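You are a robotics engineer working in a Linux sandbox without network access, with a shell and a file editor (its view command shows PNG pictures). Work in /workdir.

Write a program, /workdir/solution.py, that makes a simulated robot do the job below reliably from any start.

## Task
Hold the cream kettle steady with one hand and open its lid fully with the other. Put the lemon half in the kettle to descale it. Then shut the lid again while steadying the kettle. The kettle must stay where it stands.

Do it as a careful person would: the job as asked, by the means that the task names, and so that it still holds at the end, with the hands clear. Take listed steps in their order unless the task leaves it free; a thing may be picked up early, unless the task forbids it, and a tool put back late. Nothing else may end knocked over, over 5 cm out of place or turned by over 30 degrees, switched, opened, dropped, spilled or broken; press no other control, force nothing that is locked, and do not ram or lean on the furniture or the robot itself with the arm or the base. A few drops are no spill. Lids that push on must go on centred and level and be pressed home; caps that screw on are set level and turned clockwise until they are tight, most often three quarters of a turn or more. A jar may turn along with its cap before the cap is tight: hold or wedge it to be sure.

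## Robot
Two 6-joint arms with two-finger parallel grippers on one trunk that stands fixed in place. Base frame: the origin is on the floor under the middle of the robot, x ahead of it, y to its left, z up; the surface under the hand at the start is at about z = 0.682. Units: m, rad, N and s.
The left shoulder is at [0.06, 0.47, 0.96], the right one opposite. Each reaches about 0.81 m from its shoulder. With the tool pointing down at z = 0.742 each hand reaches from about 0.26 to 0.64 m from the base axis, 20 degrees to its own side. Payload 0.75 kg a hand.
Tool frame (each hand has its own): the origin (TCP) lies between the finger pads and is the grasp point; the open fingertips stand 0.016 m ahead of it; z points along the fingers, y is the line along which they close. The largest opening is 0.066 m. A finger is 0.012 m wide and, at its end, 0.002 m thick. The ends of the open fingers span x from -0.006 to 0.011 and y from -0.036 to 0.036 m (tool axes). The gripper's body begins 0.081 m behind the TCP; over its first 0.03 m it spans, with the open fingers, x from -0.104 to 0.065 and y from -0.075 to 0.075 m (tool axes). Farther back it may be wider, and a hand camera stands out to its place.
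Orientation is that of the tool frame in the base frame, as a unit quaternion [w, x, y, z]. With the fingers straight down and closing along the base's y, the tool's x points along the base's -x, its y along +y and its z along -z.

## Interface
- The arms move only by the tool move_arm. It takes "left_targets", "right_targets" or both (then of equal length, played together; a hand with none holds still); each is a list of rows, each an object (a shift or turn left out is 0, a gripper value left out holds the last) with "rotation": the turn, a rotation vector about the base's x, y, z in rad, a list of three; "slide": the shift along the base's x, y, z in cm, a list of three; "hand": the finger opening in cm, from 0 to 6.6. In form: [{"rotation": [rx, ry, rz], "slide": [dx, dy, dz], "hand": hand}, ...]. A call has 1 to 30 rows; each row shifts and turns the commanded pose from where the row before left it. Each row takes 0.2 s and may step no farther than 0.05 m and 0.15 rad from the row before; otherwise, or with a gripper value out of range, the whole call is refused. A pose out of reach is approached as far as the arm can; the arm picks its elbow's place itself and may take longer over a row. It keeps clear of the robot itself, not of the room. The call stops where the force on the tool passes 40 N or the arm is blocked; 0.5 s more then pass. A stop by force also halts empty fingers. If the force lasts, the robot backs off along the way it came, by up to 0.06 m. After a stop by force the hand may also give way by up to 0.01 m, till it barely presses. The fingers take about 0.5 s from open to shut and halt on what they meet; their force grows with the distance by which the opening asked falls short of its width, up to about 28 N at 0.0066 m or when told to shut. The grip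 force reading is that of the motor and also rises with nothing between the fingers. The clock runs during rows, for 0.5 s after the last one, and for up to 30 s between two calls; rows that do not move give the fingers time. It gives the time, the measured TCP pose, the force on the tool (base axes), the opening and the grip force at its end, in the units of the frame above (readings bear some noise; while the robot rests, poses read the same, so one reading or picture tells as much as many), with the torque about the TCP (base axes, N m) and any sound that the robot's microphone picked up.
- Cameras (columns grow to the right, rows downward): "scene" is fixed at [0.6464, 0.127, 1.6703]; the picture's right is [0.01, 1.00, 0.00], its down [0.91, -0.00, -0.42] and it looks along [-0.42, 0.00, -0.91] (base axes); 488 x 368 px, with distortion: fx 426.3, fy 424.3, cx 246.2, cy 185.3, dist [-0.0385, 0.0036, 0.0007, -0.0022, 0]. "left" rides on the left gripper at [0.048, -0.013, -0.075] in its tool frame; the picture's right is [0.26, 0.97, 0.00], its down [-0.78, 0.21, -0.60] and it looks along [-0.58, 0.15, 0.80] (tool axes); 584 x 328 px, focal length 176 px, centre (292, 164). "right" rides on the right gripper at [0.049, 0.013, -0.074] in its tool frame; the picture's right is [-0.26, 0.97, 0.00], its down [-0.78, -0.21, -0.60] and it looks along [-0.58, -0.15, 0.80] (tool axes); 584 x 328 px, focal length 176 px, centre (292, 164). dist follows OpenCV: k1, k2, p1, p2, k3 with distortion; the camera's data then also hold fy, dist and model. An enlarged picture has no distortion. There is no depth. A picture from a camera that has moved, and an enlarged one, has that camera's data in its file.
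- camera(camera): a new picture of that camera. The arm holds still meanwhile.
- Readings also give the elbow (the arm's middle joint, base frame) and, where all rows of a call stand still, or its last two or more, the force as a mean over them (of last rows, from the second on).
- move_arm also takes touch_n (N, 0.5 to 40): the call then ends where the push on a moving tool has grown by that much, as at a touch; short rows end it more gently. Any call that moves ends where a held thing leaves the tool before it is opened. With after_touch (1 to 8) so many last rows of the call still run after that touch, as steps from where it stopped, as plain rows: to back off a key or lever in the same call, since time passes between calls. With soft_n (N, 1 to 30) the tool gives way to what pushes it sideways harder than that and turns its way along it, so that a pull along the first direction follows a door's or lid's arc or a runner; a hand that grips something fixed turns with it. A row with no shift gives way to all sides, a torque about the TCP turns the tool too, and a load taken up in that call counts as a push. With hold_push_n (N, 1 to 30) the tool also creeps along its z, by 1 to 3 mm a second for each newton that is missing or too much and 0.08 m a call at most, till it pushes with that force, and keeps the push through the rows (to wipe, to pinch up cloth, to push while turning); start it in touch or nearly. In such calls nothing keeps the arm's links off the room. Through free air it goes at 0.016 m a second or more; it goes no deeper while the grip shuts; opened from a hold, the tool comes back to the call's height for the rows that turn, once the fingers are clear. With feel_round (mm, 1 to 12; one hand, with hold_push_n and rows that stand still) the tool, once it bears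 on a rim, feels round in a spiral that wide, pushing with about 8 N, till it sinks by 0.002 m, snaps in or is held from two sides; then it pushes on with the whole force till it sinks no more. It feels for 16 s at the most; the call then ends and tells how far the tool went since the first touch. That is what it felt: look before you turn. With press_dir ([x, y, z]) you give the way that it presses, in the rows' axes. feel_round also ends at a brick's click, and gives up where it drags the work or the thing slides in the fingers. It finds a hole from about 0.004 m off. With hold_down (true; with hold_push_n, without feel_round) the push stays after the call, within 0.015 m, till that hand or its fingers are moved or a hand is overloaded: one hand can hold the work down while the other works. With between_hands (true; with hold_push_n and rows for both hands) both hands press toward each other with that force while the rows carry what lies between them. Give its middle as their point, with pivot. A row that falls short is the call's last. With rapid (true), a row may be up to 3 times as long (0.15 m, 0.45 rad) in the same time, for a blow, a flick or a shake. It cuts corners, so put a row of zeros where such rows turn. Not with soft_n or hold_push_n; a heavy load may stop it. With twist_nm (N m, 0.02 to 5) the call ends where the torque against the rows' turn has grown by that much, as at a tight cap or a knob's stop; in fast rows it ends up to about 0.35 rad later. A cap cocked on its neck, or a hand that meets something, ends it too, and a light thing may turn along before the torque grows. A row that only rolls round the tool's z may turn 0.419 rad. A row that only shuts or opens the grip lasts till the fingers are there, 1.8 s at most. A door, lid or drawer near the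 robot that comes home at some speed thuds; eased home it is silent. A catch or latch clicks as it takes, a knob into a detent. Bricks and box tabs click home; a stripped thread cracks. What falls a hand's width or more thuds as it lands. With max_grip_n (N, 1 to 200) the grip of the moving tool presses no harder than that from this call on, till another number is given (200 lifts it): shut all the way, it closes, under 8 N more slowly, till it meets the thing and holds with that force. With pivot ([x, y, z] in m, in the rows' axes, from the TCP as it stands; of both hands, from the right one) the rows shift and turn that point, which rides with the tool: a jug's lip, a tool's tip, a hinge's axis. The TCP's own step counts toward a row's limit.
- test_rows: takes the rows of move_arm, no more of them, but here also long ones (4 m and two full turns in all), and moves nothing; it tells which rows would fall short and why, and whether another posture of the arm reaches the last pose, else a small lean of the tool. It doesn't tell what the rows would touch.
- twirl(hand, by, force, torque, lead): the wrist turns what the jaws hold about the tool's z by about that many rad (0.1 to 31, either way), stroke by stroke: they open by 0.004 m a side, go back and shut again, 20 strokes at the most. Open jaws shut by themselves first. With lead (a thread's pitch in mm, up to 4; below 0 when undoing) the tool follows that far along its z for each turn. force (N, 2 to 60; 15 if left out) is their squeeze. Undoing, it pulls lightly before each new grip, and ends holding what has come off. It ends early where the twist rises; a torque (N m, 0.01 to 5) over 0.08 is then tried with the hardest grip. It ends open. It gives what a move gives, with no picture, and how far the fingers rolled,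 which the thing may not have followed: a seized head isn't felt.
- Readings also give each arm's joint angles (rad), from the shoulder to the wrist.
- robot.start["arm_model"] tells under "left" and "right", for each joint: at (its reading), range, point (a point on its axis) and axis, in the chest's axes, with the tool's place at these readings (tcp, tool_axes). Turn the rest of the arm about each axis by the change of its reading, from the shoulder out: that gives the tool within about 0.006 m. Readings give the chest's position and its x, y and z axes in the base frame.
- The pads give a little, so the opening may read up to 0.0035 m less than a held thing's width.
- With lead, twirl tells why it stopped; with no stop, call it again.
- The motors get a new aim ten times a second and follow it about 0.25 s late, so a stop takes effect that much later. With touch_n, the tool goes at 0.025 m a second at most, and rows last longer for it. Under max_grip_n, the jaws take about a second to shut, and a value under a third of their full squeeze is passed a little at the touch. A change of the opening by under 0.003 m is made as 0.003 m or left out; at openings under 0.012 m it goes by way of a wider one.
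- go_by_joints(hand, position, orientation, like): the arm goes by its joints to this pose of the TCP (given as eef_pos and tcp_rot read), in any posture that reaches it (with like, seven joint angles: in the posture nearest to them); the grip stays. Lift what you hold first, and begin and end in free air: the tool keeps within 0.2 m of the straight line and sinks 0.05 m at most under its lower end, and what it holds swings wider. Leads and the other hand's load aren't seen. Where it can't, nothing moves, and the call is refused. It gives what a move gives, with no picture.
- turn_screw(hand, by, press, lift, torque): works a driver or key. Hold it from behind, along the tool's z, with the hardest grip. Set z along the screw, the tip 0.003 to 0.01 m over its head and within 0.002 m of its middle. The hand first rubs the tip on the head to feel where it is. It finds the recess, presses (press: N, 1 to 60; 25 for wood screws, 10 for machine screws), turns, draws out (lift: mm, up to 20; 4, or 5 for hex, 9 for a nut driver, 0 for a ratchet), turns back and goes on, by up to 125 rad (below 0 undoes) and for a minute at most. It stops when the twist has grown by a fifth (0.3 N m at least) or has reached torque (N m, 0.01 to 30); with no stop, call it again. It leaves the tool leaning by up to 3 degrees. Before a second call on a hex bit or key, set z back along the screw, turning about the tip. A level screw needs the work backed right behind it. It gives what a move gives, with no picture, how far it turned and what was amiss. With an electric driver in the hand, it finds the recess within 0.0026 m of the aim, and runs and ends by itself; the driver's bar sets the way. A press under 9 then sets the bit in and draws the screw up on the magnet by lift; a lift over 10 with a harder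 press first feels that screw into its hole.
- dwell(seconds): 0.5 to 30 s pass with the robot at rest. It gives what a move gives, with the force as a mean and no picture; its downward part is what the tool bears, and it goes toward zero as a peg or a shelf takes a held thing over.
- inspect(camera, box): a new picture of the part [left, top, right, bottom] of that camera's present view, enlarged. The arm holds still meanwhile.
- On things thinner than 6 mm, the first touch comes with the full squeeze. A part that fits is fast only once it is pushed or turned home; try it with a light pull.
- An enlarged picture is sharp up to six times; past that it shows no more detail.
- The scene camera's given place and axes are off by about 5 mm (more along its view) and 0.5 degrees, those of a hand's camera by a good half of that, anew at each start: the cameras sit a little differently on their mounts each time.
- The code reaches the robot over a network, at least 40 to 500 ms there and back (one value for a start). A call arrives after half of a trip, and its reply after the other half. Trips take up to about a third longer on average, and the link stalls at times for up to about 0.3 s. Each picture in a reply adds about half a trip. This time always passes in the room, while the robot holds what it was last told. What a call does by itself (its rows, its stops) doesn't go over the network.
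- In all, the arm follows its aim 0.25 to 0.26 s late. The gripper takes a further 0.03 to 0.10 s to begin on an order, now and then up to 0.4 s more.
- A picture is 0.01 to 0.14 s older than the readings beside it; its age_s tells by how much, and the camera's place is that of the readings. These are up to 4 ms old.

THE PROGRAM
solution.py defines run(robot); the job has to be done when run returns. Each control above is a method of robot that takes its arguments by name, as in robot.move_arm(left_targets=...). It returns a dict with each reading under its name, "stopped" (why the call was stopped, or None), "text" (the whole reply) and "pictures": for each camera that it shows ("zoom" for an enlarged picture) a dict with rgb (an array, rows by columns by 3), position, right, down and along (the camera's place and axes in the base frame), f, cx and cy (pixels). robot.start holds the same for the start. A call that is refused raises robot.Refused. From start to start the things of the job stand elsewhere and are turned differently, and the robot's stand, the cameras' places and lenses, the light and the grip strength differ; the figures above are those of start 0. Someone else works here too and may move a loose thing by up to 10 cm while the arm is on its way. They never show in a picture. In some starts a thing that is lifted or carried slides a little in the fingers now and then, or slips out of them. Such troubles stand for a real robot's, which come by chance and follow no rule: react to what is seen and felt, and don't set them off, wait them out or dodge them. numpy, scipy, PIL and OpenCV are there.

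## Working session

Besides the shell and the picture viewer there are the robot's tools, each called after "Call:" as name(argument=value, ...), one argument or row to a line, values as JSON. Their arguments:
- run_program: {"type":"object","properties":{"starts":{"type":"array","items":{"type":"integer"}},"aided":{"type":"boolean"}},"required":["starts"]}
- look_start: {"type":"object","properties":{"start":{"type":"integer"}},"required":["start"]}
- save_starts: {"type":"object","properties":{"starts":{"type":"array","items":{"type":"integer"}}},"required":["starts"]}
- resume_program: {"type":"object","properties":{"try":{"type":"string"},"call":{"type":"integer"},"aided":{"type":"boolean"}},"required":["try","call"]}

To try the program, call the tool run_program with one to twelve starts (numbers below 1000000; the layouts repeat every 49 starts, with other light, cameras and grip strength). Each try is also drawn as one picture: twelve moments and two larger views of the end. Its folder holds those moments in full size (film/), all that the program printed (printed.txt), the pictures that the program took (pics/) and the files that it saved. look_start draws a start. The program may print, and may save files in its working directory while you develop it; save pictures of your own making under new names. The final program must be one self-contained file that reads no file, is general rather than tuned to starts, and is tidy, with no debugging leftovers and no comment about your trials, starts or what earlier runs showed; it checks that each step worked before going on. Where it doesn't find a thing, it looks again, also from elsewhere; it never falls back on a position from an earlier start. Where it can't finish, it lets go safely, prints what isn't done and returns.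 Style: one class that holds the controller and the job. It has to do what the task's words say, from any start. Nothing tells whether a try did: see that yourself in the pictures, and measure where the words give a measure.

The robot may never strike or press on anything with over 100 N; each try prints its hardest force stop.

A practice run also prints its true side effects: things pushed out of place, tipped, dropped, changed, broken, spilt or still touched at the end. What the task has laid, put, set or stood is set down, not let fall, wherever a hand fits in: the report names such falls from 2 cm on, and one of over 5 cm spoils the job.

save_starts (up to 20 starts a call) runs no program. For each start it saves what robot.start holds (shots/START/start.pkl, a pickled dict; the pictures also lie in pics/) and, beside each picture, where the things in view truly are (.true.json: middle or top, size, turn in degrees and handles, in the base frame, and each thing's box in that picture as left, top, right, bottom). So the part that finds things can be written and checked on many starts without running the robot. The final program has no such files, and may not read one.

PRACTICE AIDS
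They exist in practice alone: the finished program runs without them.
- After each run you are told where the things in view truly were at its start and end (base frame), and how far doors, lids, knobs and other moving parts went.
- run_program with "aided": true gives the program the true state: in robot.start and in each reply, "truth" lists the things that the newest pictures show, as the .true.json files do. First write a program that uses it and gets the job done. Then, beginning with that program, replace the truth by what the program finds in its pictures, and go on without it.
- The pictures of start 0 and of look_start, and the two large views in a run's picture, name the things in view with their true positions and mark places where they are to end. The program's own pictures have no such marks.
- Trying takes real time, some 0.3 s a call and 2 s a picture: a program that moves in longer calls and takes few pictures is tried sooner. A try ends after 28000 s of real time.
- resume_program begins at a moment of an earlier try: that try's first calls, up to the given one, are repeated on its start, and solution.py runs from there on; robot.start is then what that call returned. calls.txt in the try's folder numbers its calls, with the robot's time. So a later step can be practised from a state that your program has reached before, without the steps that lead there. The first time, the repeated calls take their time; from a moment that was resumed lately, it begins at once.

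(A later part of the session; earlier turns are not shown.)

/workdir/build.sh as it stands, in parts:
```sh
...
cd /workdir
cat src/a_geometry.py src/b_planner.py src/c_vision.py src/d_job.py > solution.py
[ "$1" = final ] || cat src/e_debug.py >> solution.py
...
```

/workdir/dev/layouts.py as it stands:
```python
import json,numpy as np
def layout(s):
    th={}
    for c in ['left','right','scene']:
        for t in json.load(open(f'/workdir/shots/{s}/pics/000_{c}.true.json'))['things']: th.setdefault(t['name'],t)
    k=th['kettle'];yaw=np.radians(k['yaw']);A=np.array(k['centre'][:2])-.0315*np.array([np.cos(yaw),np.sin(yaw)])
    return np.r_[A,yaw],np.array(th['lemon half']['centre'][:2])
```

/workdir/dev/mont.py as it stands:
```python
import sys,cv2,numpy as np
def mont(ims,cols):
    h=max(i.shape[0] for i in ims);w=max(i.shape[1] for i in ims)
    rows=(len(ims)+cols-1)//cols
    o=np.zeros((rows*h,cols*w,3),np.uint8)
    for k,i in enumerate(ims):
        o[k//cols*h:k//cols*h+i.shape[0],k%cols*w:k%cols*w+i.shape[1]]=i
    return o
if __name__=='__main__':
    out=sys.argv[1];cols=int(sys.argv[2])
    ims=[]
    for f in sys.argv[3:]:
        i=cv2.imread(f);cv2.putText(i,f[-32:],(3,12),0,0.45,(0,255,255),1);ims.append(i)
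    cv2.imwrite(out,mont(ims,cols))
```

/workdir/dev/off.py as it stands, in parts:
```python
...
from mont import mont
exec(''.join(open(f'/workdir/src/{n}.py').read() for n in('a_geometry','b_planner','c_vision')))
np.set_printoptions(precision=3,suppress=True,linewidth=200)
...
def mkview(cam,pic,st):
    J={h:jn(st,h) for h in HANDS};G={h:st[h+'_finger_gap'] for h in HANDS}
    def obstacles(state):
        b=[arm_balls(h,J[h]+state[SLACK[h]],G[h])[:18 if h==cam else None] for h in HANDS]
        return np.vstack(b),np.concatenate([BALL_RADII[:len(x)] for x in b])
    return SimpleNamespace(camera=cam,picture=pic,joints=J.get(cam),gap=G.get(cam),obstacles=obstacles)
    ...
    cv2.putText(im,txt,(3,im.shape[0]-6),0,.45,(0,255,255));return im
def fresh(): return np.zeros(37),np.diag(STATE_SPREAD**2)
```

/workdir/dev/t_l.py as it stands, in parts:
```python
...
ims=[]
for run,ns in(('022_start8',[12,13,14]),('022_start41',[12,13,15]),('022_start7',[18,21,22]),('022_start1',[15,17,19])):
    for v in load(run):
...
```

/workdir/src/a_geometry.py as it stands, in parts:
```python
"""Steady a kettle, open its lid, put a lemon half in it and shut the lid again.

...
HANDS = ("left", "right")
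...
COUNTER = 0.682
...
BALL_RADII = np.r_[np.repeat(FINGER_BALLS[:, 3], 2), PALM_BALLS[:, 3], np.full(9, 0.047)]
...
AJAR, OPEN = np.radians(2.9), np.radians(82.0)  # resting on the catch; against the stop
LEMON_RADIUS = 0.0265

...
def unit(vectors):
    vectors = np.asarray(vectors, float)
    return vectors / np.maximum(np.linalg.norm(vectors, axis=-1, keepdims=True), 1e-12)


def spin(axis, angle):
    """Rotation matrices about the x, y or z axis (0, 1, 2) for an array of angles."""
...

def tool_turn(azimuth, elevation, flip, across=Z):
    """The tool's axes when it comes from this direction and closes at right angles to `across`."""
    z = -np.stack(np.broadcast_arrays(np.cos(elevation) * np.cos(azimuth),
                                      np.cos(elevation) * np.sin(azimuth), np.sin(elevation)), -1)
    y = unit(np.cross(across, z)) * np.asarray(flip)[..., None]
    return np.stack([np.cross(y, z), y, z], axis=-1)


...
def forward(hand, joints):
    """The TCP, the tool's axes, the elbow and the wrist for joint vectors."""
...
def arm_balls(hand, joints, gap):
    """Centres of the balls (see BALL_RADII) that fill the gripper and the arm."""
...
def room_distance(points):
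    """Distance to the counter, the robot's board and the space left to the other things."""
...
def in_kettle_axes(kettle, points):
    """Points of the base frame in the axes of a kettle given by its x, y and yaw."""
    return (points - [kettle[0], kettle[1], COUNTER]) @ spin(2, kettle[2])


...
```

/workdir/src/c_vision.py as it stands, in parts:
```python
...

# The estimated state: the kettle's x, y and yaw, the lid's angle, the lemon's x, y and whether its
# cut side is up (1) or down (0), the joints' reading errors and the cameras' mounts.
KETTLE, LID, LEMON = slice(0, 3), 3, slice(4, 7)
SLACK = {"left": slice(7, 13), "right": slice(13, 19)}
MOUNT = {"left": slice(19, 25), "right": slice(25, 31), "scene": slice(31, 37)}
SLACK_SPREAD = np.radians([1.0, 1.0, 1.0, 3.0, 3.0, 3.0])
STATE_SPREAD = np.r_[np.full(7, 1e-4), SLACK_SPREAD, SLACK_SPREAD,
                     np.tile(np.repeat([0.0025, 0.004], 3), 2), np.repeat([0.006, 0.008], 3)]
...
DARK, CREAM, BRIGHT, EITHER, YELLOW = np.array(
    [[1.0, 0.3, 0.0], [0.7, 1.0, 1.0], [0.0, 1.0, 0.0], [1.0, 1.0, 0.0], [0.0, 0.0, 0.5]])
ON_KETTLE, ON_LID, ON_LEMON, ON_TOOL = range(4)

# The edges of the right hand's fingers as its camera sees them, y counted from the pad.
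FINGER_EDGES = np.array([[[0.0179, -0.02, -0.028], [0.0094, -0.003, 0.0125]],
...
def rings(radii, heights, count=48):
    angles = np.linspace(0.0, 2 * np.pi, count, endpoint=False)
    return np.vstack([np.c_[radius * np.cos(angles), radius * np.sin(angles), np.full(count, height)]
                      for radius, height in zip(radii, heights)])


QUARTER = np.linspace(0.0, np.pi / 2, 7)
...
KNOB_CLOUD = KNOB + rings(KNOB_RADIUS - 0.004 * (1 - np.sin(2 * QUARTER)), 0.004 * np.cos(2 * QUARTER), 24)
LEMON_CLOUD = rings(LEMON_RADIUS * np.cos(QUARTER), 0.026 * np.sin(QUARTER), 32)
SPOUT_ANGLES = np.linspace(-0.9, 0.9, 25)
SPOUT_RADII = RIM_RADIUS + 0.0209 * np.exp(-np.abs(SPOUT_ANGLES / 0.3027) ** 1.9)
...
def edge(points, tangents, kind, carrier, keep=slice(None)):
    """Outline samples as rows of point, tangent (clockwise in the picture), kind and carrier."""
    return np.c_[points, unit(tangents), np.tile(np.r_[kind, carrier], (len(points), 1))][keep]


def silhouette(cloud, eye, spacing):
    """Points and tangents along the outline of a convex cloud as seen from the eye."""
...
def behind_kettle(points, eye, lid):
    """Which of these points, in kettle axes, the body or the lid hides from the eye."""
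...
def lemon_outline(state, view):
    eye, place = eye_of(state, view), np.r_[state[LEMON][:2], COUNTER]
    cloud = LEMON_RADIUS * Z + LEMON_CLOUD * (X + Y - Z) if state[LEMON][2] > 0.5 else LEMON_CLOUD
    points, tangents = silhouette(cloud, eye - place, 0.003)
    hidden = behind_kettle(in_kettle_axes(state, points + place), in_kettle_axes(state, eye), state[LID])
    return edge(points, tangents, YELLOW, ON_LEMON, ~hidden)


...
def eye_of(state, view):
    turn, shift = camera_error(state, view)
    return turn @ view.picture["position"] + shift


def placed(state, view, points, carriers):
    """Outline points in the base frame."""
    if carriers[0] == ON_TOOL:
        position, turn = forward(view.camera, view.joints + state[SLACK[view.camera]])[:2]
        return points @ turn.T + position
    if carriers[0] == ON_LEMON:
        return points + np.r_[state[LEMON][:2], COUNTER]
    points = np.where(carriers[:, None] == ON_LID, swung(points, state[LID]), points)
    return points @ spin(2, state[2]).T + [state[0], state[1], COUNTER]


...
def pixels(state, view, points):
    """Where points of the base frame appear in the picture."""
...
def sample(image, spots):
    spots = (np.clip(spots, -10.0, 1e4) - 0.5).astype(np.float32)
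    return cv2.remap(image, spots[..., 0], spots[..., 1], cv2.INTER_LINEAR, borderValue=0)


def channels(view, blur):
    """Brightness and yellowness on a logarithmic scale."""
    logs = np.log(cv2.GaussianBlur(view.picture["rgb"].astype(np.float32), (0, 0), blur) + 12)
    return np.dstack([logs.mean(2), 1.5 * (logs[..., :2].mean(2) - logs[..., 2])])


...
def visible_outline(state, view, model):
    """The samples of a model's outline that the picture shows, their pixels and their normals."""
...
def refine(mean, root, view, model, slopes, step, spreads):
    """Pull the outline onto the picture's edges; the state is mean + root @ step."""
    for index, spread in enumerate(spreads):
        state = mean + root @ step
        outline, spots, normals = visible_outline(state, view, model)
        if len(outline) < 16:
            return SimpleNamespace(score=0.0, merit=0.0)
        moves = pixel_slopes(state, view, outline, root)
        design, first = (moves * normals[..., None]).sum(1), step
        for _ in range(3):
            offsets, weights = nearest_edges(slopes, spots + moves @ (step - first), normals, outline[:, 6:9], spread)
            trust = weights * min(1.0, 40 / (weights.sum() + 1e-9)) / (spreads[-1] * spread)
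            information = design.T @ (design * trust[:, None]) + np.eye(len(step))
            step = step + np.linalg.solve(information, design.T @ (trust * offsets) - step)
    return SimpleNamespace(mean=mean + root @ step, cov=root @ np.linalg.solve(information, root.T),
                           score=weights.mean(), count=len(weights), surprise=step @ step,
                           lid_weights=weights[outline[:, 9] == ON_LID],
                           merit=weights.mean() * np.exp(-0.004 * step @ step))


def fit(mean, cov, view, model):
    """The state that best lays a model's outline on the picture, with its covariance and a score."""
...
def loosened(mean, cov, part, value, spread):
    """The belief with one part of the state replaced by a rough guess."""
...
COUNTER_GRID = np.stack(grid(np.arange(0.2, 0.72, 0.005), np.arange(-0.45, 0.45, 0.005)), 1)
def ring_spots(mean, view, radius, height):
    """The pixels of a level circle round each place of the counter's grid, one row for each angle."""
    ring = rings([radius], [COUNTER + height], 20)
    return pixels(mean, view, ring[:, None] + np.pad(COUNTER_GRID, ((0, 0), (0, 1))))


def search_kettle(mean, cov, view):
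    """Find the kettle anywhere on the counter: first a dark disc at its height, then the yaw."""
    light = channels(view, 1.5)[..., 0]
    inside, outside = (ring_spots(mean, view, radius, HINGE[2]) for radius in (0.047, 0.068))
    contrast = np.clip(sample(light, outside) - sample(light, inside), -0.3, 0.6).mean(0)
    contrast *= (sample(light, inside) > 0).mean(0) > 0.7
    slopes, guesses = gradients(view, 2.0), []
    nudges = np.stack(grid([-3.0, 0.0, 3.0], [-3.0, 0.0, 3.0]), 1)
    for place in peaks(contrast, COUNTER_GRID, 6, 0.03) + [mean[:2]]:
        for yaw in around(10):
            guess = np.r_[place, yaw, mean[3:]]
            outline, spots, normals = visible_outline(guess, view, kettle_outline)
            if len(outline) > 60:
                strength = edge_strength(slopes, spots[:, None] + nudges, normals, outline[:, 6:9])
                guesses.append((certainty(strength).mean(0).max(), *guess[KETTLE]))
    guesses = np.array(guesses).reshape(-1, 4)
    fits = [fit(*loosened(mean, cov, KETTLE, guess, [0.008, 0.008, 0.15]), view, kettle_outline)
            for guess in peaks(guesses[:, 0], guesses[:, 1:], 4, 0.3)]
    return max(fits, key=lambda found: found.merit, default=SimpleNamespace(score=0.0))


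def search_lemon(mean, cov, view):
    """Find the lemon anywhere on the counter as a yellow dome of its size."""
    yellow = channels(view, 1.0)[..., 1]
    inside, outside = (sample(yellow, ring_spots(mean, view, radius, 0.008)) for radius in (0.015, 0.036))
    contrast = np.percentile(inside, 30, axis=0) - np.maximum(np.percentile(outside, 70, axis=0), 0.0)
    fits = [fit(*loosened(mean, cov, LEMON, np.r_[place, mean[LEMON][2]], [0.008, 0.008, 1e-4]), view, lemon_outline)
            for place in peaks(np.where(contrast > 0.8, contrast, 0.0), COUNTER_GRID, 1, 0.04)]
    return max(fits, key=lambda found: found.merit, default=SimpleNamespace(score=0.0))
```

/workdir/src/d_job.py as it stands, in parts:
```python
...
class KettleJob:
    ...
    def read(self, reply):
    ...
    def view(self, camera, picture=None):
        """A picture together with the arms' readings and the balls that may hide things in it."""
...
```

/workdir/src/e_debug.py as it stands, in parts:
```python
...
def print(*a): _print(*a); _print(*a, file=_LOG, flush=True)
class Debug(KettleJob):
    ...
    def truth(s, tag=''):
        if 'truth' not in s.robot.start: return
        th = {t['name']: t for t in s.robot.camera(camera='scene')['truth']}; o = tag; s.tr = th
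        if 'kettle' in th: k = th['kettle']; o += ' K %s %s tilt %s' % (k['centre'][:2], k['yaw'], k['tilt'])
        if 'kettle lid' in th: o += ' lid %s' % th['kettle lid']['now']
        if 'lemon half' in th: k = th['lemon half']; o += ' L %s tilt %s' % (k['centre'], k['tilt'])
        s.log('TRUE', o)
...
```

View /tmp/a.png

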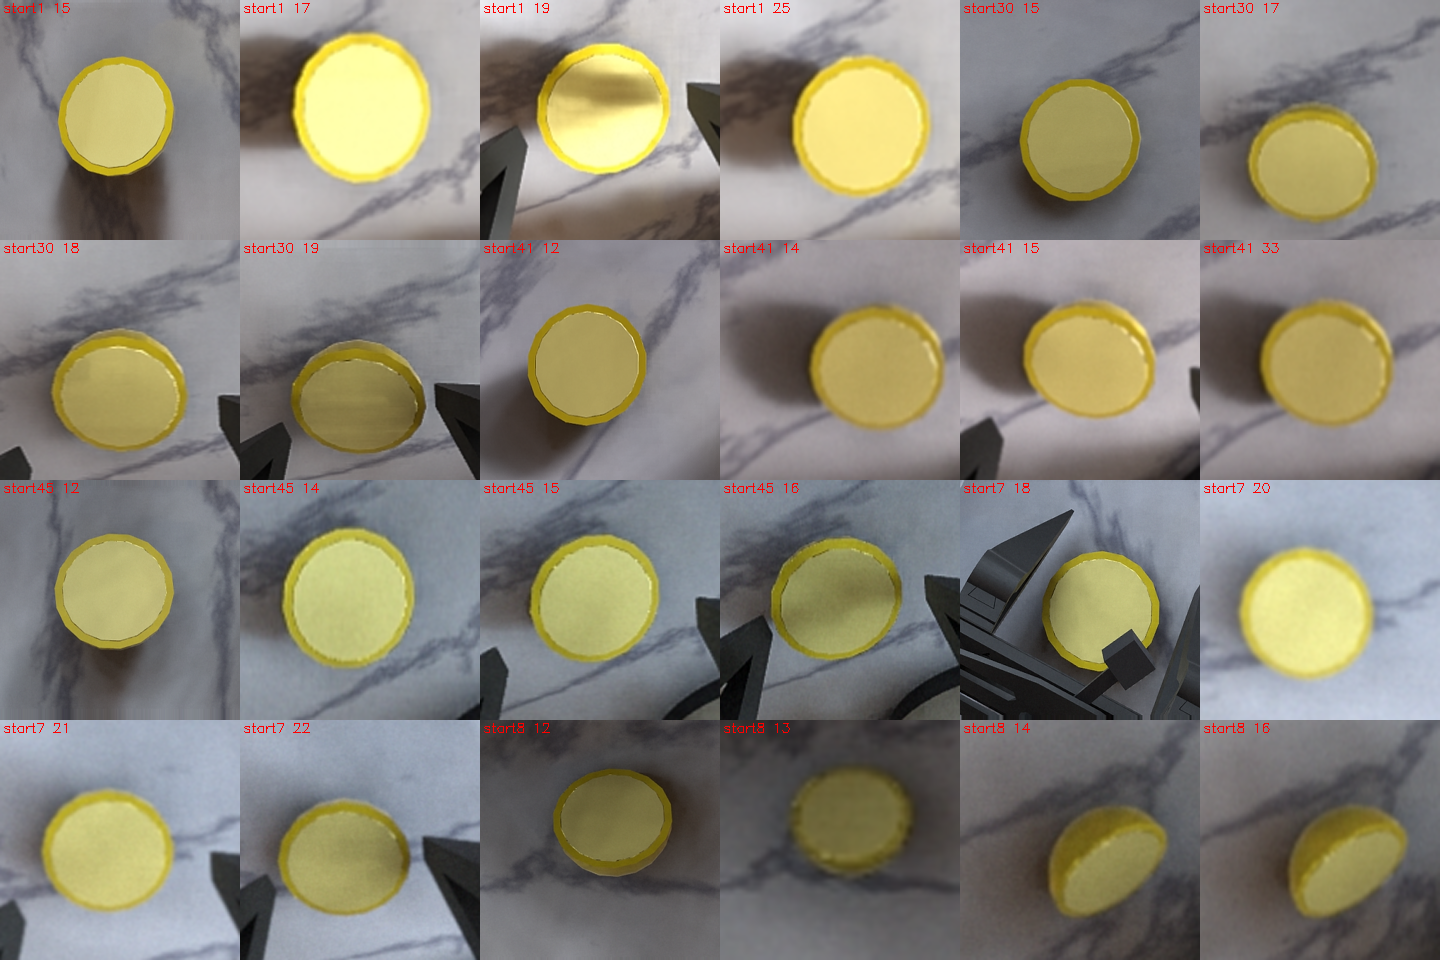

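```bash
cd /workdir && python - <<'EOF'
import re
def sub(f,a,b,n=1):
    s=open(f).read(); assert s.count(a)>=1,(f,a); open(f,'w').write(s.replace(a,b) if n==0 else s.replace(a,b,n))
c='src/c_vision.py'
sub(c,'''# The estimated state: the kettle's x, y and yaw, the lid's angle, the lemon's x, y and whether its
# cut side is up (1) or down (0), the joints' reading errors and the cameras' mounts.
KETTLE, LID, LEMON = slice(0, 3), 3, slice(4, 7)
SLACK = {"left": slice(7, 13), "right": slice(13, 19)}
MOUNT = {"left": slice(19, 25), "right": slice(25, 31), "scene": slice(31, 37)}''','''# The estimated state: the kettle's x, y and yaw, the lid's angle, the lemon (see lemon_frame),
# the joints' reading errors and the cameras' mounts.
KETTLE, LID, LEMON = slice(0, 3), 3, slice(4, 9)
SLACK = {"left": slice(9, 15), "right": slice(15, 21)}
MOUNT = {"left": slice(21, 27), "right": slice(27, 33), "scene": slice(33, 39)}''')
sub(c,'np.full(7, 1e-4)','np.full(9, 1e-4)')
sub(c,'''SPOUT_ANGLES =''','''FLESH_EDGE = rings([0.0228], [0.0])
SPOUT_ANGLES =''')
sub(c,'''    eye, place = eye_of(state, view), np.r_[state[LEMON][:2], COUNTER]
    cloud = LEMON_RADIUS * Z + LEMON_CLOUD * (X + Y - Z) if state[LEMON][2] > 0.5 else LEMON_CLOUD
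    points, tangents = silhouette(cloud, eye - place, 0.003)
    hidden = behind_kettle(in_kettle_axes(state, points + place), in_kettle_axes(state, eye), state[LID])
    return edge(points, tangents, YELLOW, ON_LEMON, ~hidden)
''','''    eye, (place, turn) = eye_of(state, view), lemon_frame(state[LEMON])
    seen_from = (eye - place) @ turn
    flesh_shown = np.full(len(FLESH_EDGE), unit(seen_from)[2] < -0.3)
    outline = np.vstack([edge(*silhouette(LEMON_CLOUD, seen_from, 0.003), YELLOW, ON_LEMON),
                         edge(FLESH_EDGE, np.cross(FLESH_EDGE, Z), YELLOW, ON_LEMON, flesh_shown)])
    points = in_kettle_axes(state, outline[:, :3] @ turn.T + place)
    return outline[~behind_kettle(points, in_kettle_axes(state, eye), state[LID])]
''')
sub(c,'''        return points + np.r_[state[LEMON][:2], COUNTER]
''','''        place, turn = lemon_frame(state[LEMON])
        return points @ turn.T + place
''')
a='src/a_geometry.py'
sub(a,'''def tool_turn(''','''def cut_side_up(lemon):
    return lemon[4] > 0.5


def lemon_frame(lemon):
    """The middle of the lemon's cut side and its axes, z toward the dome.

    A lemon is given by x, y, its lean about x and y, and 1 if its cut side is up or else 0.
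    """
    x, y, about_x, about_y, up = lemon
    return np.array([x, y, COUNTER + up * LEMON_RADIUS]), spin(1, about_y) @ spin(0, about_x + up * np.pi)


def tool_turn(''')
EOF
cat > dev/views.py <<'EOF'
import sys,glob;sys.path.insert(0,'/workdir/dev')
from off import *
def upgrade(m,c):
    if len(m)==39: return m,c
    idx=[0,1,2,3,4,5]+([8] if len(m)==37 else [])+list(range(9,39))
    M=np.zeros(39);C=np.eye(39)*1e-8;M[idx]=m;C[np.ix_(idx,idx)]=c;return M,C
def load(run):
    out=[]
    for v in pickle.load(open(f'/workdir/runs/{run}/views.pkl','rb')):
        pic=dict(v['picture']);pic['rgb']=cv2.imdecode(pic['rgb'],1)
        J,G,cam,car=v['joints'],v['gaps'],v['camera'],v['carrier']
        def obstacles(state,J=J,G=G,cam=cam,car=car):
            b=[arm_balls(h,J[h]+state[SLACK[h]],G[h])[:18 if h==cam else None] for h in HANDS]
            r=[BALL_RADII[:len(x)] for x in b]
            if car: b.append([forward(car,J[car]+state[SLACK[car]])[0]]);r.append([.03])
            return np.vstack(b),np.concatenate(r)
        m,c=upgrade(v['mean'],v['cov'])
        out.append(SimpleNamespace(n=v['n'],run=run,camera=cam,picture=pic,joints=J.get(cam),gap=G.get(cam),obstacles=obstacles,mean=m,cov=c,truth=v['truth'],J=J,G=G,carrier=car,zoom=cam=='scene' and 'dist' not in pic))
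    return out
EOF
sed -i 's/np.zeros(37)/np.zeros(39)/' dev/off.py
cat > dev/t_cut.py <<'EOF'
from views import *
ims=[]
sel={'022_start1':[15,17,19,25],'022_start30':[15,17,18,19],'022_start41':[12,14,15,33],'022_start45':[12,14,15,16],'022_start7':[18,20,21,22],'022_start8':[12,13,14,16]}
for r,ns in sel.items():
    V={v.n:v for v in load(r)}
    for n in ns:
        v=V[n];t=v.truth['lemon half'];c=np.array(t['centre'])
        f=fit(*loosened(v.mean,v.cov,LEMON,[c[0]+.004,c[1]-.003,0,0,1],[.008,.008,.3,.3,1e-4]),v,lemon_outline)
        g=fit(*loosened(v.mean,v.cov,LEMON,[c[0]+.004,c[1]-.003,0,0,0],[.008,.008,1e-4,1e-4,1e-4]),v,lemon_outline)
        m=f.mean if f.score else v.mean
        p,T=lemon_frame(m[LEMON])
        print(r[4:],n,v.camera[0],'%.2f dome %.2f'%(f.score,g.score),'tilt %.0f/%d'%(np.degrees(np.arccos(T[2,2])),t['tilt']),np.round((p+T[:,2]*.013-c)*1e3,1),np.round(np.degrees(m[6:8])),np.round(np.degrees(np.sqrt(np.diag(f.cov)[6:8]))) if f.score else '')
        u=pixels(v.mean,v,c);d=np.linalg.norm(eye_of(v.mean,v)-c);h=int(v.picture['f']*.045/d)
        im=cv2.getRectSubPix(v.picture['rgb'][:,:,::-1].copy(),(2*h,2*h),tuple(map(float,u-.5)))
        im=cv2.resize(im,(240,240),interpolation=cv2.INTER_CUBIC);cv2.putText(im,f'{r[4:]} {n}',(3,12),0,.45,(0,0,255));ims.append(im)
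        for s in visible_outline(m,v,lemon_outline)[1]: cv2.circle(im,tuple(((s-u)*120/h+120).astype(int)),1,(0,0,255),-1)
cv2.imwrite('/tmp/a.png',mont(ims,6))
EOF
python dev/t_cut.py
```

```text
start1 15 s 0.42 dome 0.40 tilt 159/167 [3.  0.3 1.4] [  4. -21.] [1. 1.]
start1 17 r 0.64 dome 0.33 tilt 175/167 [-2.4 -3.2  0.5] [ 2. -4.] [4. 4.]
start1 19 r 0.55 dome 0.22 tilt 170/167 [-5.3 -4.3  0.7] [ -2. -10.] [2. 2.]
start1 25 r 0.60 dome 0.33 tilt 177/180 [-0.4  5.3  0.5] [ 3. -1.] [3. 3.]
start30 15 s 0.44 dome 0.50 tilt 172/166 [6.6 5.6 0.6] [-4.  8.] [1. 2.]
start30 17 r 0.55 dome 0.38 tilt 168/166 [8.1 5.  0.8] [-2. 11.] [2. 2.]
start30 18 r 0.49 dome 0.36 tilt 170/166 [7.5 5.1 0.7] [-1. 10.] [1. 1.]
start30 19 r 0.48 dome 0.31 tilt 172/166 [12.4  7.7  0.6] [-0.  8.] [1. 1.]
start41 12 s 0.51 dome 0.60 tilt 156/167 [ 0.  -7.1  1.6] [-14.  20.] [2. 2.]
start41 14 r 0.40 dome 0.38 tilt 165/167 [-3.6  3.4  0.9] [ 3. 14.] [2. 2.]
start41 15 r 0.47 dome 0.31 tilt 118/167 [6.2 2.7 7.3] [ 15. -60.] [2. 2.]
start41 33 r 0.45 dome 0.38 tilt 125/167 [8.3 4.4 6.1] [ 17. -54.] [2. 2.]
start45 12 s 0.48 dome 0.42 tilt 166/167 [-0.2 -1.7  0.9] [-10. -10.] [1. 1.]
start45 14 r 0.65 dome 0.51 tilt 169/167 [ 4.3 -5.7  0.7] [-7. -8.] [3. 4.]
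start45 15 r 0.63 dome 0.30 tilt 168/167 [ 0.8 -4.6  0.8] [-7. -9.] [2. 2.]
start45 16 r 0.57 dome 0.29 tilt 168/167 [-0.8 -4.5  0.8] [-8. -9.] [1. 1.]
start7 18 s 0.55 dome 0.63 tilt 167/180 [ 8.7 -1.6  0.8] [-12.   5.] [4. 2.]
start7 20 r 0.53 dome 0.36 tilt 179/180 [ 5.1 -1.8  0.5] [1. 1.] [3. 3.]
start7 21 r 0.51 dome 0.32 tilt 178/180 [ 4.2 -2.3  0.5] [2. 1.] [2. 2.]
start7 22 r 0.44 dome 0.31 tilt 176/180 [ 7.5 -1.9  0.5] [ 4. -1.] [1. 1.]
start8 12 s 0.46 dome 0.14 tilt 146/146 [ 7.4 -2.6  0.7] [-34.   2.] [1. 1.]
start8 13 s 0.40 dome 0.53 tilt 146/146 [ 7.3 -1.9  0.8] [-34.   4.] [5. 6.]
start8 14 r 0.39 dome 0.23 tilt 149/146 [2.5 5.  0.3] [-31.   2.] [1. 2.]
start8 16 r 0.40 dome 0.24 tilt 149/146 [4.5 4.  0.4] [-31.   1.] [1. 2.]
```

View /tmp/a.png

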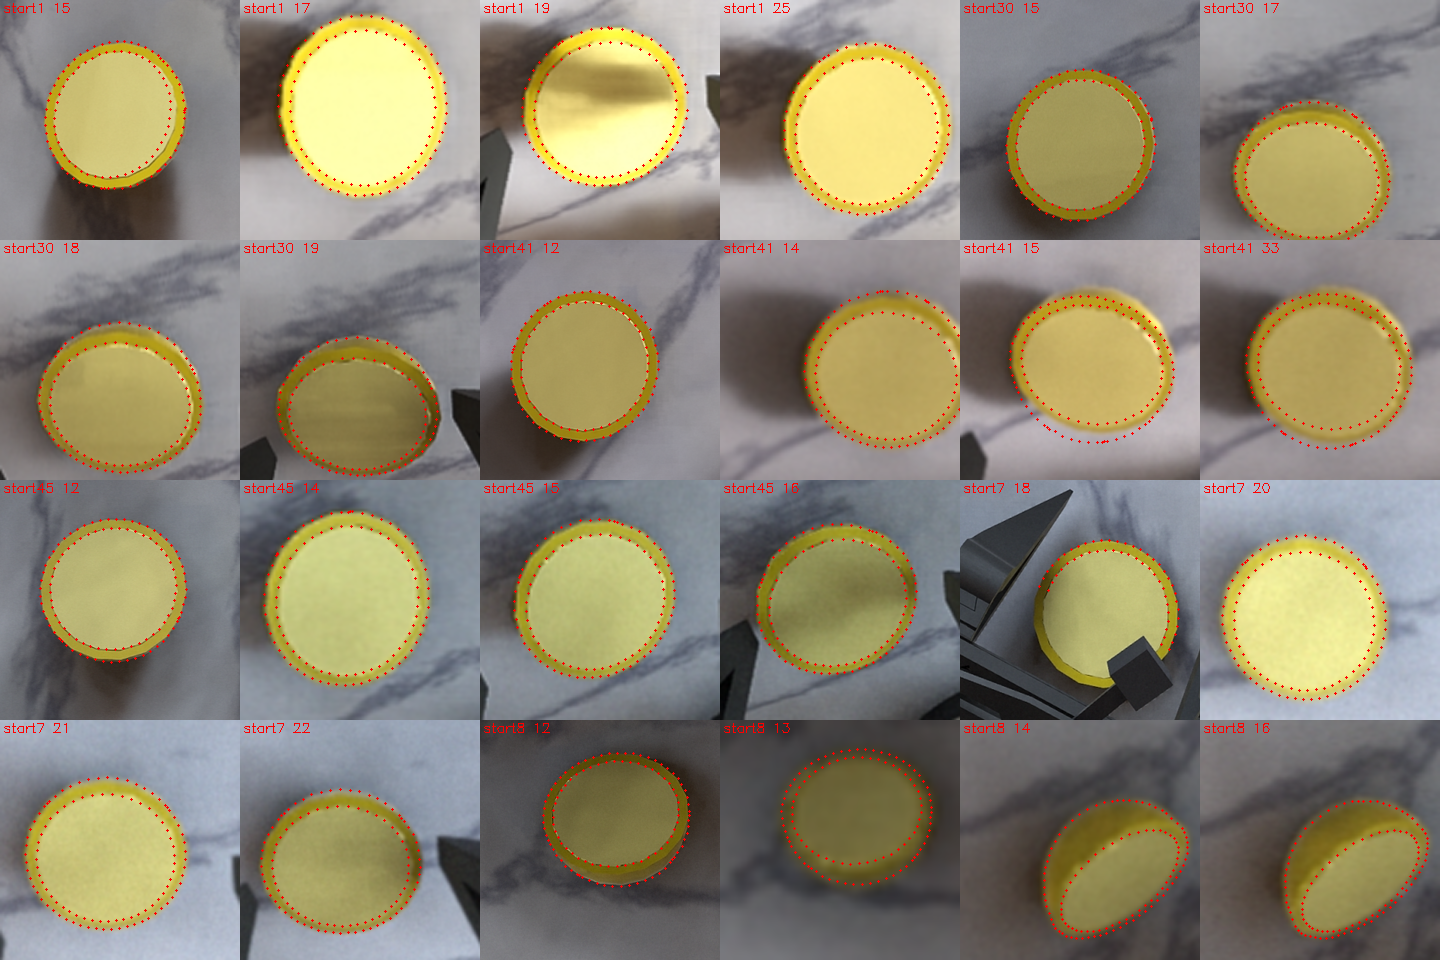

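```bash
cd /workdir && cat > dev/t_cut2.py <<'EOF'
from views import *
import off
sel={'022_start1':[15,17,19,25],'022_start30':[15,17,18,19],'022_start41':[12,14,15,33],'022_start45':[12,14,15,16],'022_start7':[20,21,22],'022_start8':[12,14,16]}
Vs=[]
for r,ns in sel.items():
    V={v.n:v for v in load(r)};Vs+=[V[n] for n in ns]
for R,fr,fz in [(.0265,.0228,0),(.0265,.0232,0),(.0265,.0232,-.0007),(.026,.0232,-.0007),(.026,.0228,-.0007),(.026,.0228,-.0014),(.0257,.0228,-.0007)]:
    off.LEMON_CLOUD=rings(R*np.cos(QUARTER),.026*np.sin(QUARTER),32);off.FLESH_EDGE=rings([fr],[fz]);S=[];E=[]
    for v in Vs:
        t=v.truth['lemon half'];c=t['centre']
        f=fit(*loosened(v.mean,v.cov,LEMON,[c[0]+.004,c[1]-.003,0,0,1],[.008,.008,.25,.25,1e-4]),v,lemon_outline)
        S.append(f.score);E.append(np.degrees(np.arccos(lemon_frame(f.mean[LEMON])[1][2,2]))-t['tilt'])
    print(R,fr,fz,'%.3f %.3f'%(np.mean(S),min(S)),np.round(E).astype(int))
EOF
python dev/t_cut2.py
cat > dev/t_y2.py <<'EOF'
from views import *
A={0:[],1:[]}
for r in sorted(glob.glob('/workdir/runs/02[0-2]_*')):
    for v in load(r.split('/')[-1]):
        if v.carrier or not v.truth or 'lemon half' not in v.truth: continue
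        t=v.truth['lemon half'];up=int(t['tilt']>90);c=np.array(t['centre']);m=v.mean.copy();m[LEMON]=[c[0],c[1],0,0,up]
        if c[2]>.71 or len(visible_outline(m,v,lemon_outline)[0])<50+40*up: continue
        y=channels(v,1.0)[...,1]
        i,o=(sample(y,pixels(m,v,rings([R],[COUNTER+.02],20)+[c[0],c[1],0])[None])[0] for R in(.011,.04))
        A[up].append((np.median(i),np.percentile(i,30)-max(0,np.percentile(o,70)),np.median(i)-np.median(o),v.camera=='scene'))
for k,a in A.items():
    a=np.array(a)
    for s in(0,1): b=a[a[:,3]==s];print(k,s,len(b),[np.percentile(b[:,j],[0,3,10,50,90,97,100]).round(2).tolist() for j in range(3)])
EOF
python dev/t_y2.py
```

```text
0.0265 0.0228 0 0.489 0.186 [ -2   8   3  -3  -6   3   4   6 -11 -42   1 -42  -1   2   2   1  -1  -2  -4  22   3   3]
0.0265 0.0232 0 0.523 0.323 [ -3   9   2  -2 -12   2   3   5 -13 -42   0   0  -3   2   1   1  -2  -2  -3   0   3   3]
0.0265 0.0232 -0.0007 0.522 0.374 [ -3   9   3  -2 -11   3   4   5 -12   1   1   2  -3   2   1   1  -1  -2  -3  -1   4   4]
0.026 0.0232 -0.0007 0.524 0.286 [ -1   6   1  -3 -10   4   4   5  -8   2   2   2  -2   3   1   0  -1  -2  -3   6   4   3]
0.026 0.0228 -0.0007 0.531 0.379 [ 1  5  1 -5 -7  4  5  6 -6  2  2  2  0  3  1  0 -2 -3 -4  1  4  4]
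0.026 0.0228 -0.0014 0.519 0.364 [ 1  5  1 -4 -6  5  5  6 -6  3  3  3  1  2  1  0 -3 -3 -5  2  5  5]
0.0257 0.0228 -0.0007 0.532 0.380 [ 1  4  1 -5  5  5  5  6 -1  3  2  2  2  3  1  0 -2 -3 -4  2  4  4]
0 0 87 [[-0.17, -0.03, 0.14, 1.84, 2.09, 2.31, 2.37], [-0.21, -0.14, -0.03, 1.39, 1.86, 2.05, 2.12], [-0.05, -0.0, 0.07, 1.91, 2.1, 2.22, 2.26]]
0 1 30 [[-0.08, 1.02, 1.31, 1.48, 1.93, 1.97, 1.98], [-0.08, 0.23, 0.4, 1.24, 1.76, 1.87, 1.89], [0.0, 1.09, 1.39, 1.63, 1.97, 2.0, 2.01]]
1 0 79 [[0.43, 0.59, 0.63, 0.8, 0.85, 0.88, 1.02], [0.38, 0.43, 0.6, 0.7, 0.83, 0.84, 0.92], [0.41, 0.6, 0.75, 0.82, 0.85, 0.88, 1.01]]
1 1 35 [[0.59, 0.6, 0.61, 0.79, 0.81, 0.82, 0.82], [0.59, 0.6, 0.6, 0.76, 0.79, 0.8, 0.82], [0.7, 0.7, 0.71, 0.82, 0.85, 0.86, 0.86]]
```

```bash
cd /workdir && cat > dev/sub.py <<'EOF'
def sub(f,a,b):
    f='/workdir/src/'+{'a':'a_geometry','b':'b_planner','c':'c_vision','d':'d_job','e':'e_debug'}[f]+'.py'
    s=open(f).read(); assert s.count(a)==1,(f,s.count(a),a); open(f,'w').write(s.replace(a,b))
def between(f,a,b,new):
    f='/workdir/src/'+{'a':'a_geometry','b':'b_planner','c':'c_vision','d':'d_job','e':'e_debug'}[f]+'.py'
    s=open(f).read(); assert s.count(a)==1,(f,s.count(a),a); i=s.index(a); j=s.index(b,i+1) if b else len(s); open(f,'w').write(s[:i]+new+s[j:])
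EOF
python - <<'EOF'
import sys;sys.path.insert(0,'dev')
from sub import *
sub('a','LEMON_RADIUS = 0.0265','LEMON_RADIUS = 0.026')
sub('c','rings(LEMON_RADIUS * np.cos(QUARTER), 0.026 * np.sin(QUARTER), 32)','rings(LEMON_RADIUS * np.cos(QUARTER), LEMON_RADIUS * np.sin(QUARTER), 32)')
sub('c','rings([0.0228], [0.0])','rings([0.0228], [-0.0007])')
between('c','def search_lemon',None,'''def search_lemon(mean, cov, view):
    """Find the lemon anywhere on the free counter as a yellow spot of its size; its cut side is paler than its peel."""
    yellow = channels(view, 1.0)[..., 1]
    inside, outside = (sample(yellow, ring_spots(mean, view, radius, 0.016)) for radius in (0.012, 0.038))
    contrast = np.percentile(inside, 30, axis=0) - np.maximum(np.percentile(outside, 70, axis=0), 0.0)
    contrast *= room_distance(np.insert(COUNTER_GRID, 2, COUNTER + LEMON_RADIUS, axis=1)) > 0
    best = contrast.argmax()
    if contrast[best] < 0.35:
        return NOTHING
    spot = (contrast > 0.6 * contrast[best]) & (np.linalg.norm(COUNTER_GRID - COUNTER_GRID[best], axis=1) < 0.03)
    up = np.median(inside[:, spot]) - np.median(outside[:, spot]) < 1.15
    guess, lean = np.r_[COUNTER_GRID[spot].mean(0), 0.0, 0.0, up], 0.25 if up else 1e-4
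    return fit(*loosened(mean, cov, LEMON, guess, [0.008, 0.008, lean, lean, 1e-4]), view, lemon_outline)


''')
s=open('src/c_vision.py').read()
s=s.replace('SimpleNamespace(score=0.0, merit=0.0)','NOTHING').replace('SimpleNamespace(score=0.0)','NOTHING')
s=s.replace('ON_KETTLE, ON_LID, ON_LEMON, ON_TOOL = range(4)\n','ON_KETTLE, ON_LID, ON_LEMON, ON_TOOL = range(4)\nNOTHING = SimpleNamespace(score=0.0, merit=0.0)  # a fit that failed\n')
open('src/c_vision.py','w').write(s)
EOF
cat > dev/t_sl.py <<'EOF'
from views import *
A={}
for r in sorted(glob.glob('/workdir/runs/02[1-2]_*')):
    for v in load(r.split('/')[-1]):
        if v.carrier or not v.truth or 'lemon half' not in v.truth or v.zoom: continue
        t=v.truth['lemon half'];up=int(t['tilt']>90);c=np.array(t['centre']);m=v.mean.copy();m[LEMON]=[c[0],c[1],0,0,up]
        if c[2]>.71 or len(visible_outline(m,v,lemon_outline)[0])<50+40*up: continue
        f=search_lemon(v.mean,v.cov,v);e=np.linalg.norm(f.mean[4:6]-c[:2])*1e3 if f.score else -1
        if not f.score or f.score<.34 or round(f.mean[8])!=up or e>20: print(r[-11:],v.n,v.camera,up,'%.2f'%f.score,f.score and f.mean[LEMON],c)
        A.setdefault((up,v.camera),[]).append(f.score)
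for k,a in A.items(): print(k,len(a),np.percentile(a,[0,10,50,100]).round(2))
S=[]
for s in range(49):
    st=pickle.load(open(f'/workdir/shots/{s}/start.pkl','rb'));k,l=layout(s);v=mkview('scene',st['pictures']['scene'],st);m,c=fresh();m[:3]=k
    f=search_lemon(m,c,v);S.append(f.score)
    if f.score<.34 or f.mean[8]>.5 or np.linalg.norm(f.mean[4:6]-l)>.02: print(s,f.score,f.score and f.mean[LEMON],l)
print(np.sort(S).round(2))
EOF
python dev/t_sl.py
```

```text
/022_start1 10 right 0 0.66 [ 0.465 -0.233 -0.     0.    -0.   ] [ 0.399 -0.261  0.695]
/022_start1 16 scene 1 0.30 [ 0.408 -0.152 -0.238  0.056  1.   ] [ 0.408 -0.151  0.695]
/022_start1 20 scene 1 0.29 [ 0.415 -0.147  0.024 -0.164  1.   ] [ 0.413 -0.147  0.695]
/022_start1 28 scene 1 0.29 [ 0.419 -0.149 -0.156  0.076  1.   ] [ 0.416 -0.148  0.695]
022_start30 10 right 0 0.64 [ 0.399 -0.114  0.     0.     0.   ] [ 0.341 -0.104  0.695]
022_start30 16 scene 1 0.33 [ 0.393 -0.113 -0.19  -0.156  1.   ] [ 0.384 -0.121  0.695]
022_start30 19 right 1 0.48 [ 0.402 -0.111  0.004  0.13   1.   ] [ 0.384 -0.121  0.695]
022_start30 20 scene 1 0.33 [ 0.382 -0.118  0.075 -0.073  1.   ] [ 0.379 -0.123  0.695]
022_start30 24 scene 1 0.34 [ 0.384 -0.118  0.049 -0.159  1.   ] [ 0.379 -0.123  0.695]
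022_start30 28 scene 1 0.34 [ 0.385 -0.118  0.024 -0.116  1.   ] [ 0.38  -0.123  0.695]
022_start45 13 scene 1 0.31 [ 0.366 -0.105  0.245  0.036  1.   ] [ 0.369 -0.105  0.695]
022_start45 17 scene 1 0.31 [ 0.368 -0.102  0.229 -0.076  1.   ] [ 0.368 -0.103  0.695]
022_start45 21 scene 1 0.31 [ 0.37  -0.1    0.233 -0.04   1.   ] [ 0.368 -0.101  0.695]
022_start45 25 scene 1 0.31 [ 0.37  -0.1    0.236 -0.024  1.   ] [ 0.367 -0.1    0.695]
/022_start7 13 right 0 0.60 [ 0.354 -0.199 -0.    -0.     0.   ] [ 0.344 -0.129  0.695]
/022_start8 9 right 0 0.69 [ 0.434 -0.042 -0.     0.    -0.   ] [ 0.437 -0.062  0.695]
/022_start8 14 right 1 0.39 [ 0.405 -0.025 -0.491  0.01   1.   ] [ 0.403 -0.045  0.697]
(0, 'scene') 22 [0.51 0.55 0.57 0.61]
(0, 'right') 65 [0.48 0.52 0.62 0.7 ]
(1, 'scene') 30 [0.29 0.31 0.35 0.4 ]
(1, 'right') 79 [0.38 0.39 0.5  0.68]
[0.51 0.54 0.55 0.55 0.55 0.56 0.56 0.56 0.56 0.57 0.57 0.57 0.57 0.58 0.58 0.59 0.59 0.59 0.6  0.6  0.6  0.6  0.6  0.6  0.6  0.61 0.61 0.61 0.61 0.61 0.61 0.62 0.62 0.62 0.62 0.62 0.62 0.62 0.63
 0.63 0.63 0.63 0.65 0.65 0.65 0.66 0.68 0.73 0.74]
```

```bash
cd /workdir && python - <<'EOF'
import sys;sys.path.insert(0,'dev')
from sub import *
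sub('c','[0.0, 0.0, 0.5]])','[0.0, 0.0, 0.9]])')
sub('c','''    flesh_shown = np.full(len(FLESH_EDGE), unit(seen_from)[2] < -0.3)
''','''    resolved = view.picture["f"] / np.linalg.norm(seen_from) > 750
    flesh_shown = np.full(len(FLESH_EDGE), resolved and unit(seen_from)[2] < -0.3)
''')
EOF
sed -i 's/<50+40\*up/<50/' dev/t_sl.py; python dev/t_sl.py
```

```text
/022_start1 10 right 0 0.77 [ 0.464 -0.233 -0.     0.    -0.   ] [ 0.399 -0.261  0.695]
022_start30 10 right 0 0.74 [ 0.399 -0.114  0.     0.     0.   ] [ 0.341 -0.104  0.695]
022_start30 19 right 1 0.57 [ 0.402 -0.111  0.003  0.13   1.   ] [ 0.384 -0.121  0.695]
022_start30 21 right 1 0.71 [ 0.398 -0.116  0.139 -0.414  1.   ] [ 0.379 -0.123  0.695]
/022_start7 13 right 0 0.70 [ 0.354 -0.199 -0.    -0.     0.   ] [ 0.344 -0.129  0.695]
/022_start8 9 right 0 0.79 [ 0.434 -0.042 -0.     0.    -0.   ] [ 0.437 -0.062  0.695]
/022_start8 14 right 1 0.49 [ 0.405 -0.024 -0.493  0.008  1.   ] [ 0.403 -0.045  0.697]
/022_start8 24 right 1 0.49 [ 0.406 -0.025 -0.49  -0.011  1.   ] [ 0.403 -0.045  0.697]
(0, 'scene') 22 [0.59 0.62 0.64 0.68]
(0, 'right') 65 [0.6  0.63 0.72 0.8 ]
(1, 'scene') 30 [0.65 0.66 0.71 0.75]
(1, 'right') 79 [0.48 0.49 0.6  0.78]
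[0.58 0.62 0.62 0.63 0.63 0.63 0.64 0.64 0.64 0.65 0.65 0.65 0.66 0.66 0.66 0.66 0.67 0.67 0.68 0.68 0.68 0.68 0.68 0.68 0.69 0.69 0.69 0.69 0.69 0.69 0.69 0.7  0.7  0.7  0.7  0.7  0.7  0.71 0.71
 0.71 0.71 0.71 0.74 0.74 0.74 0.75 0.75 0.82 0.82]
```

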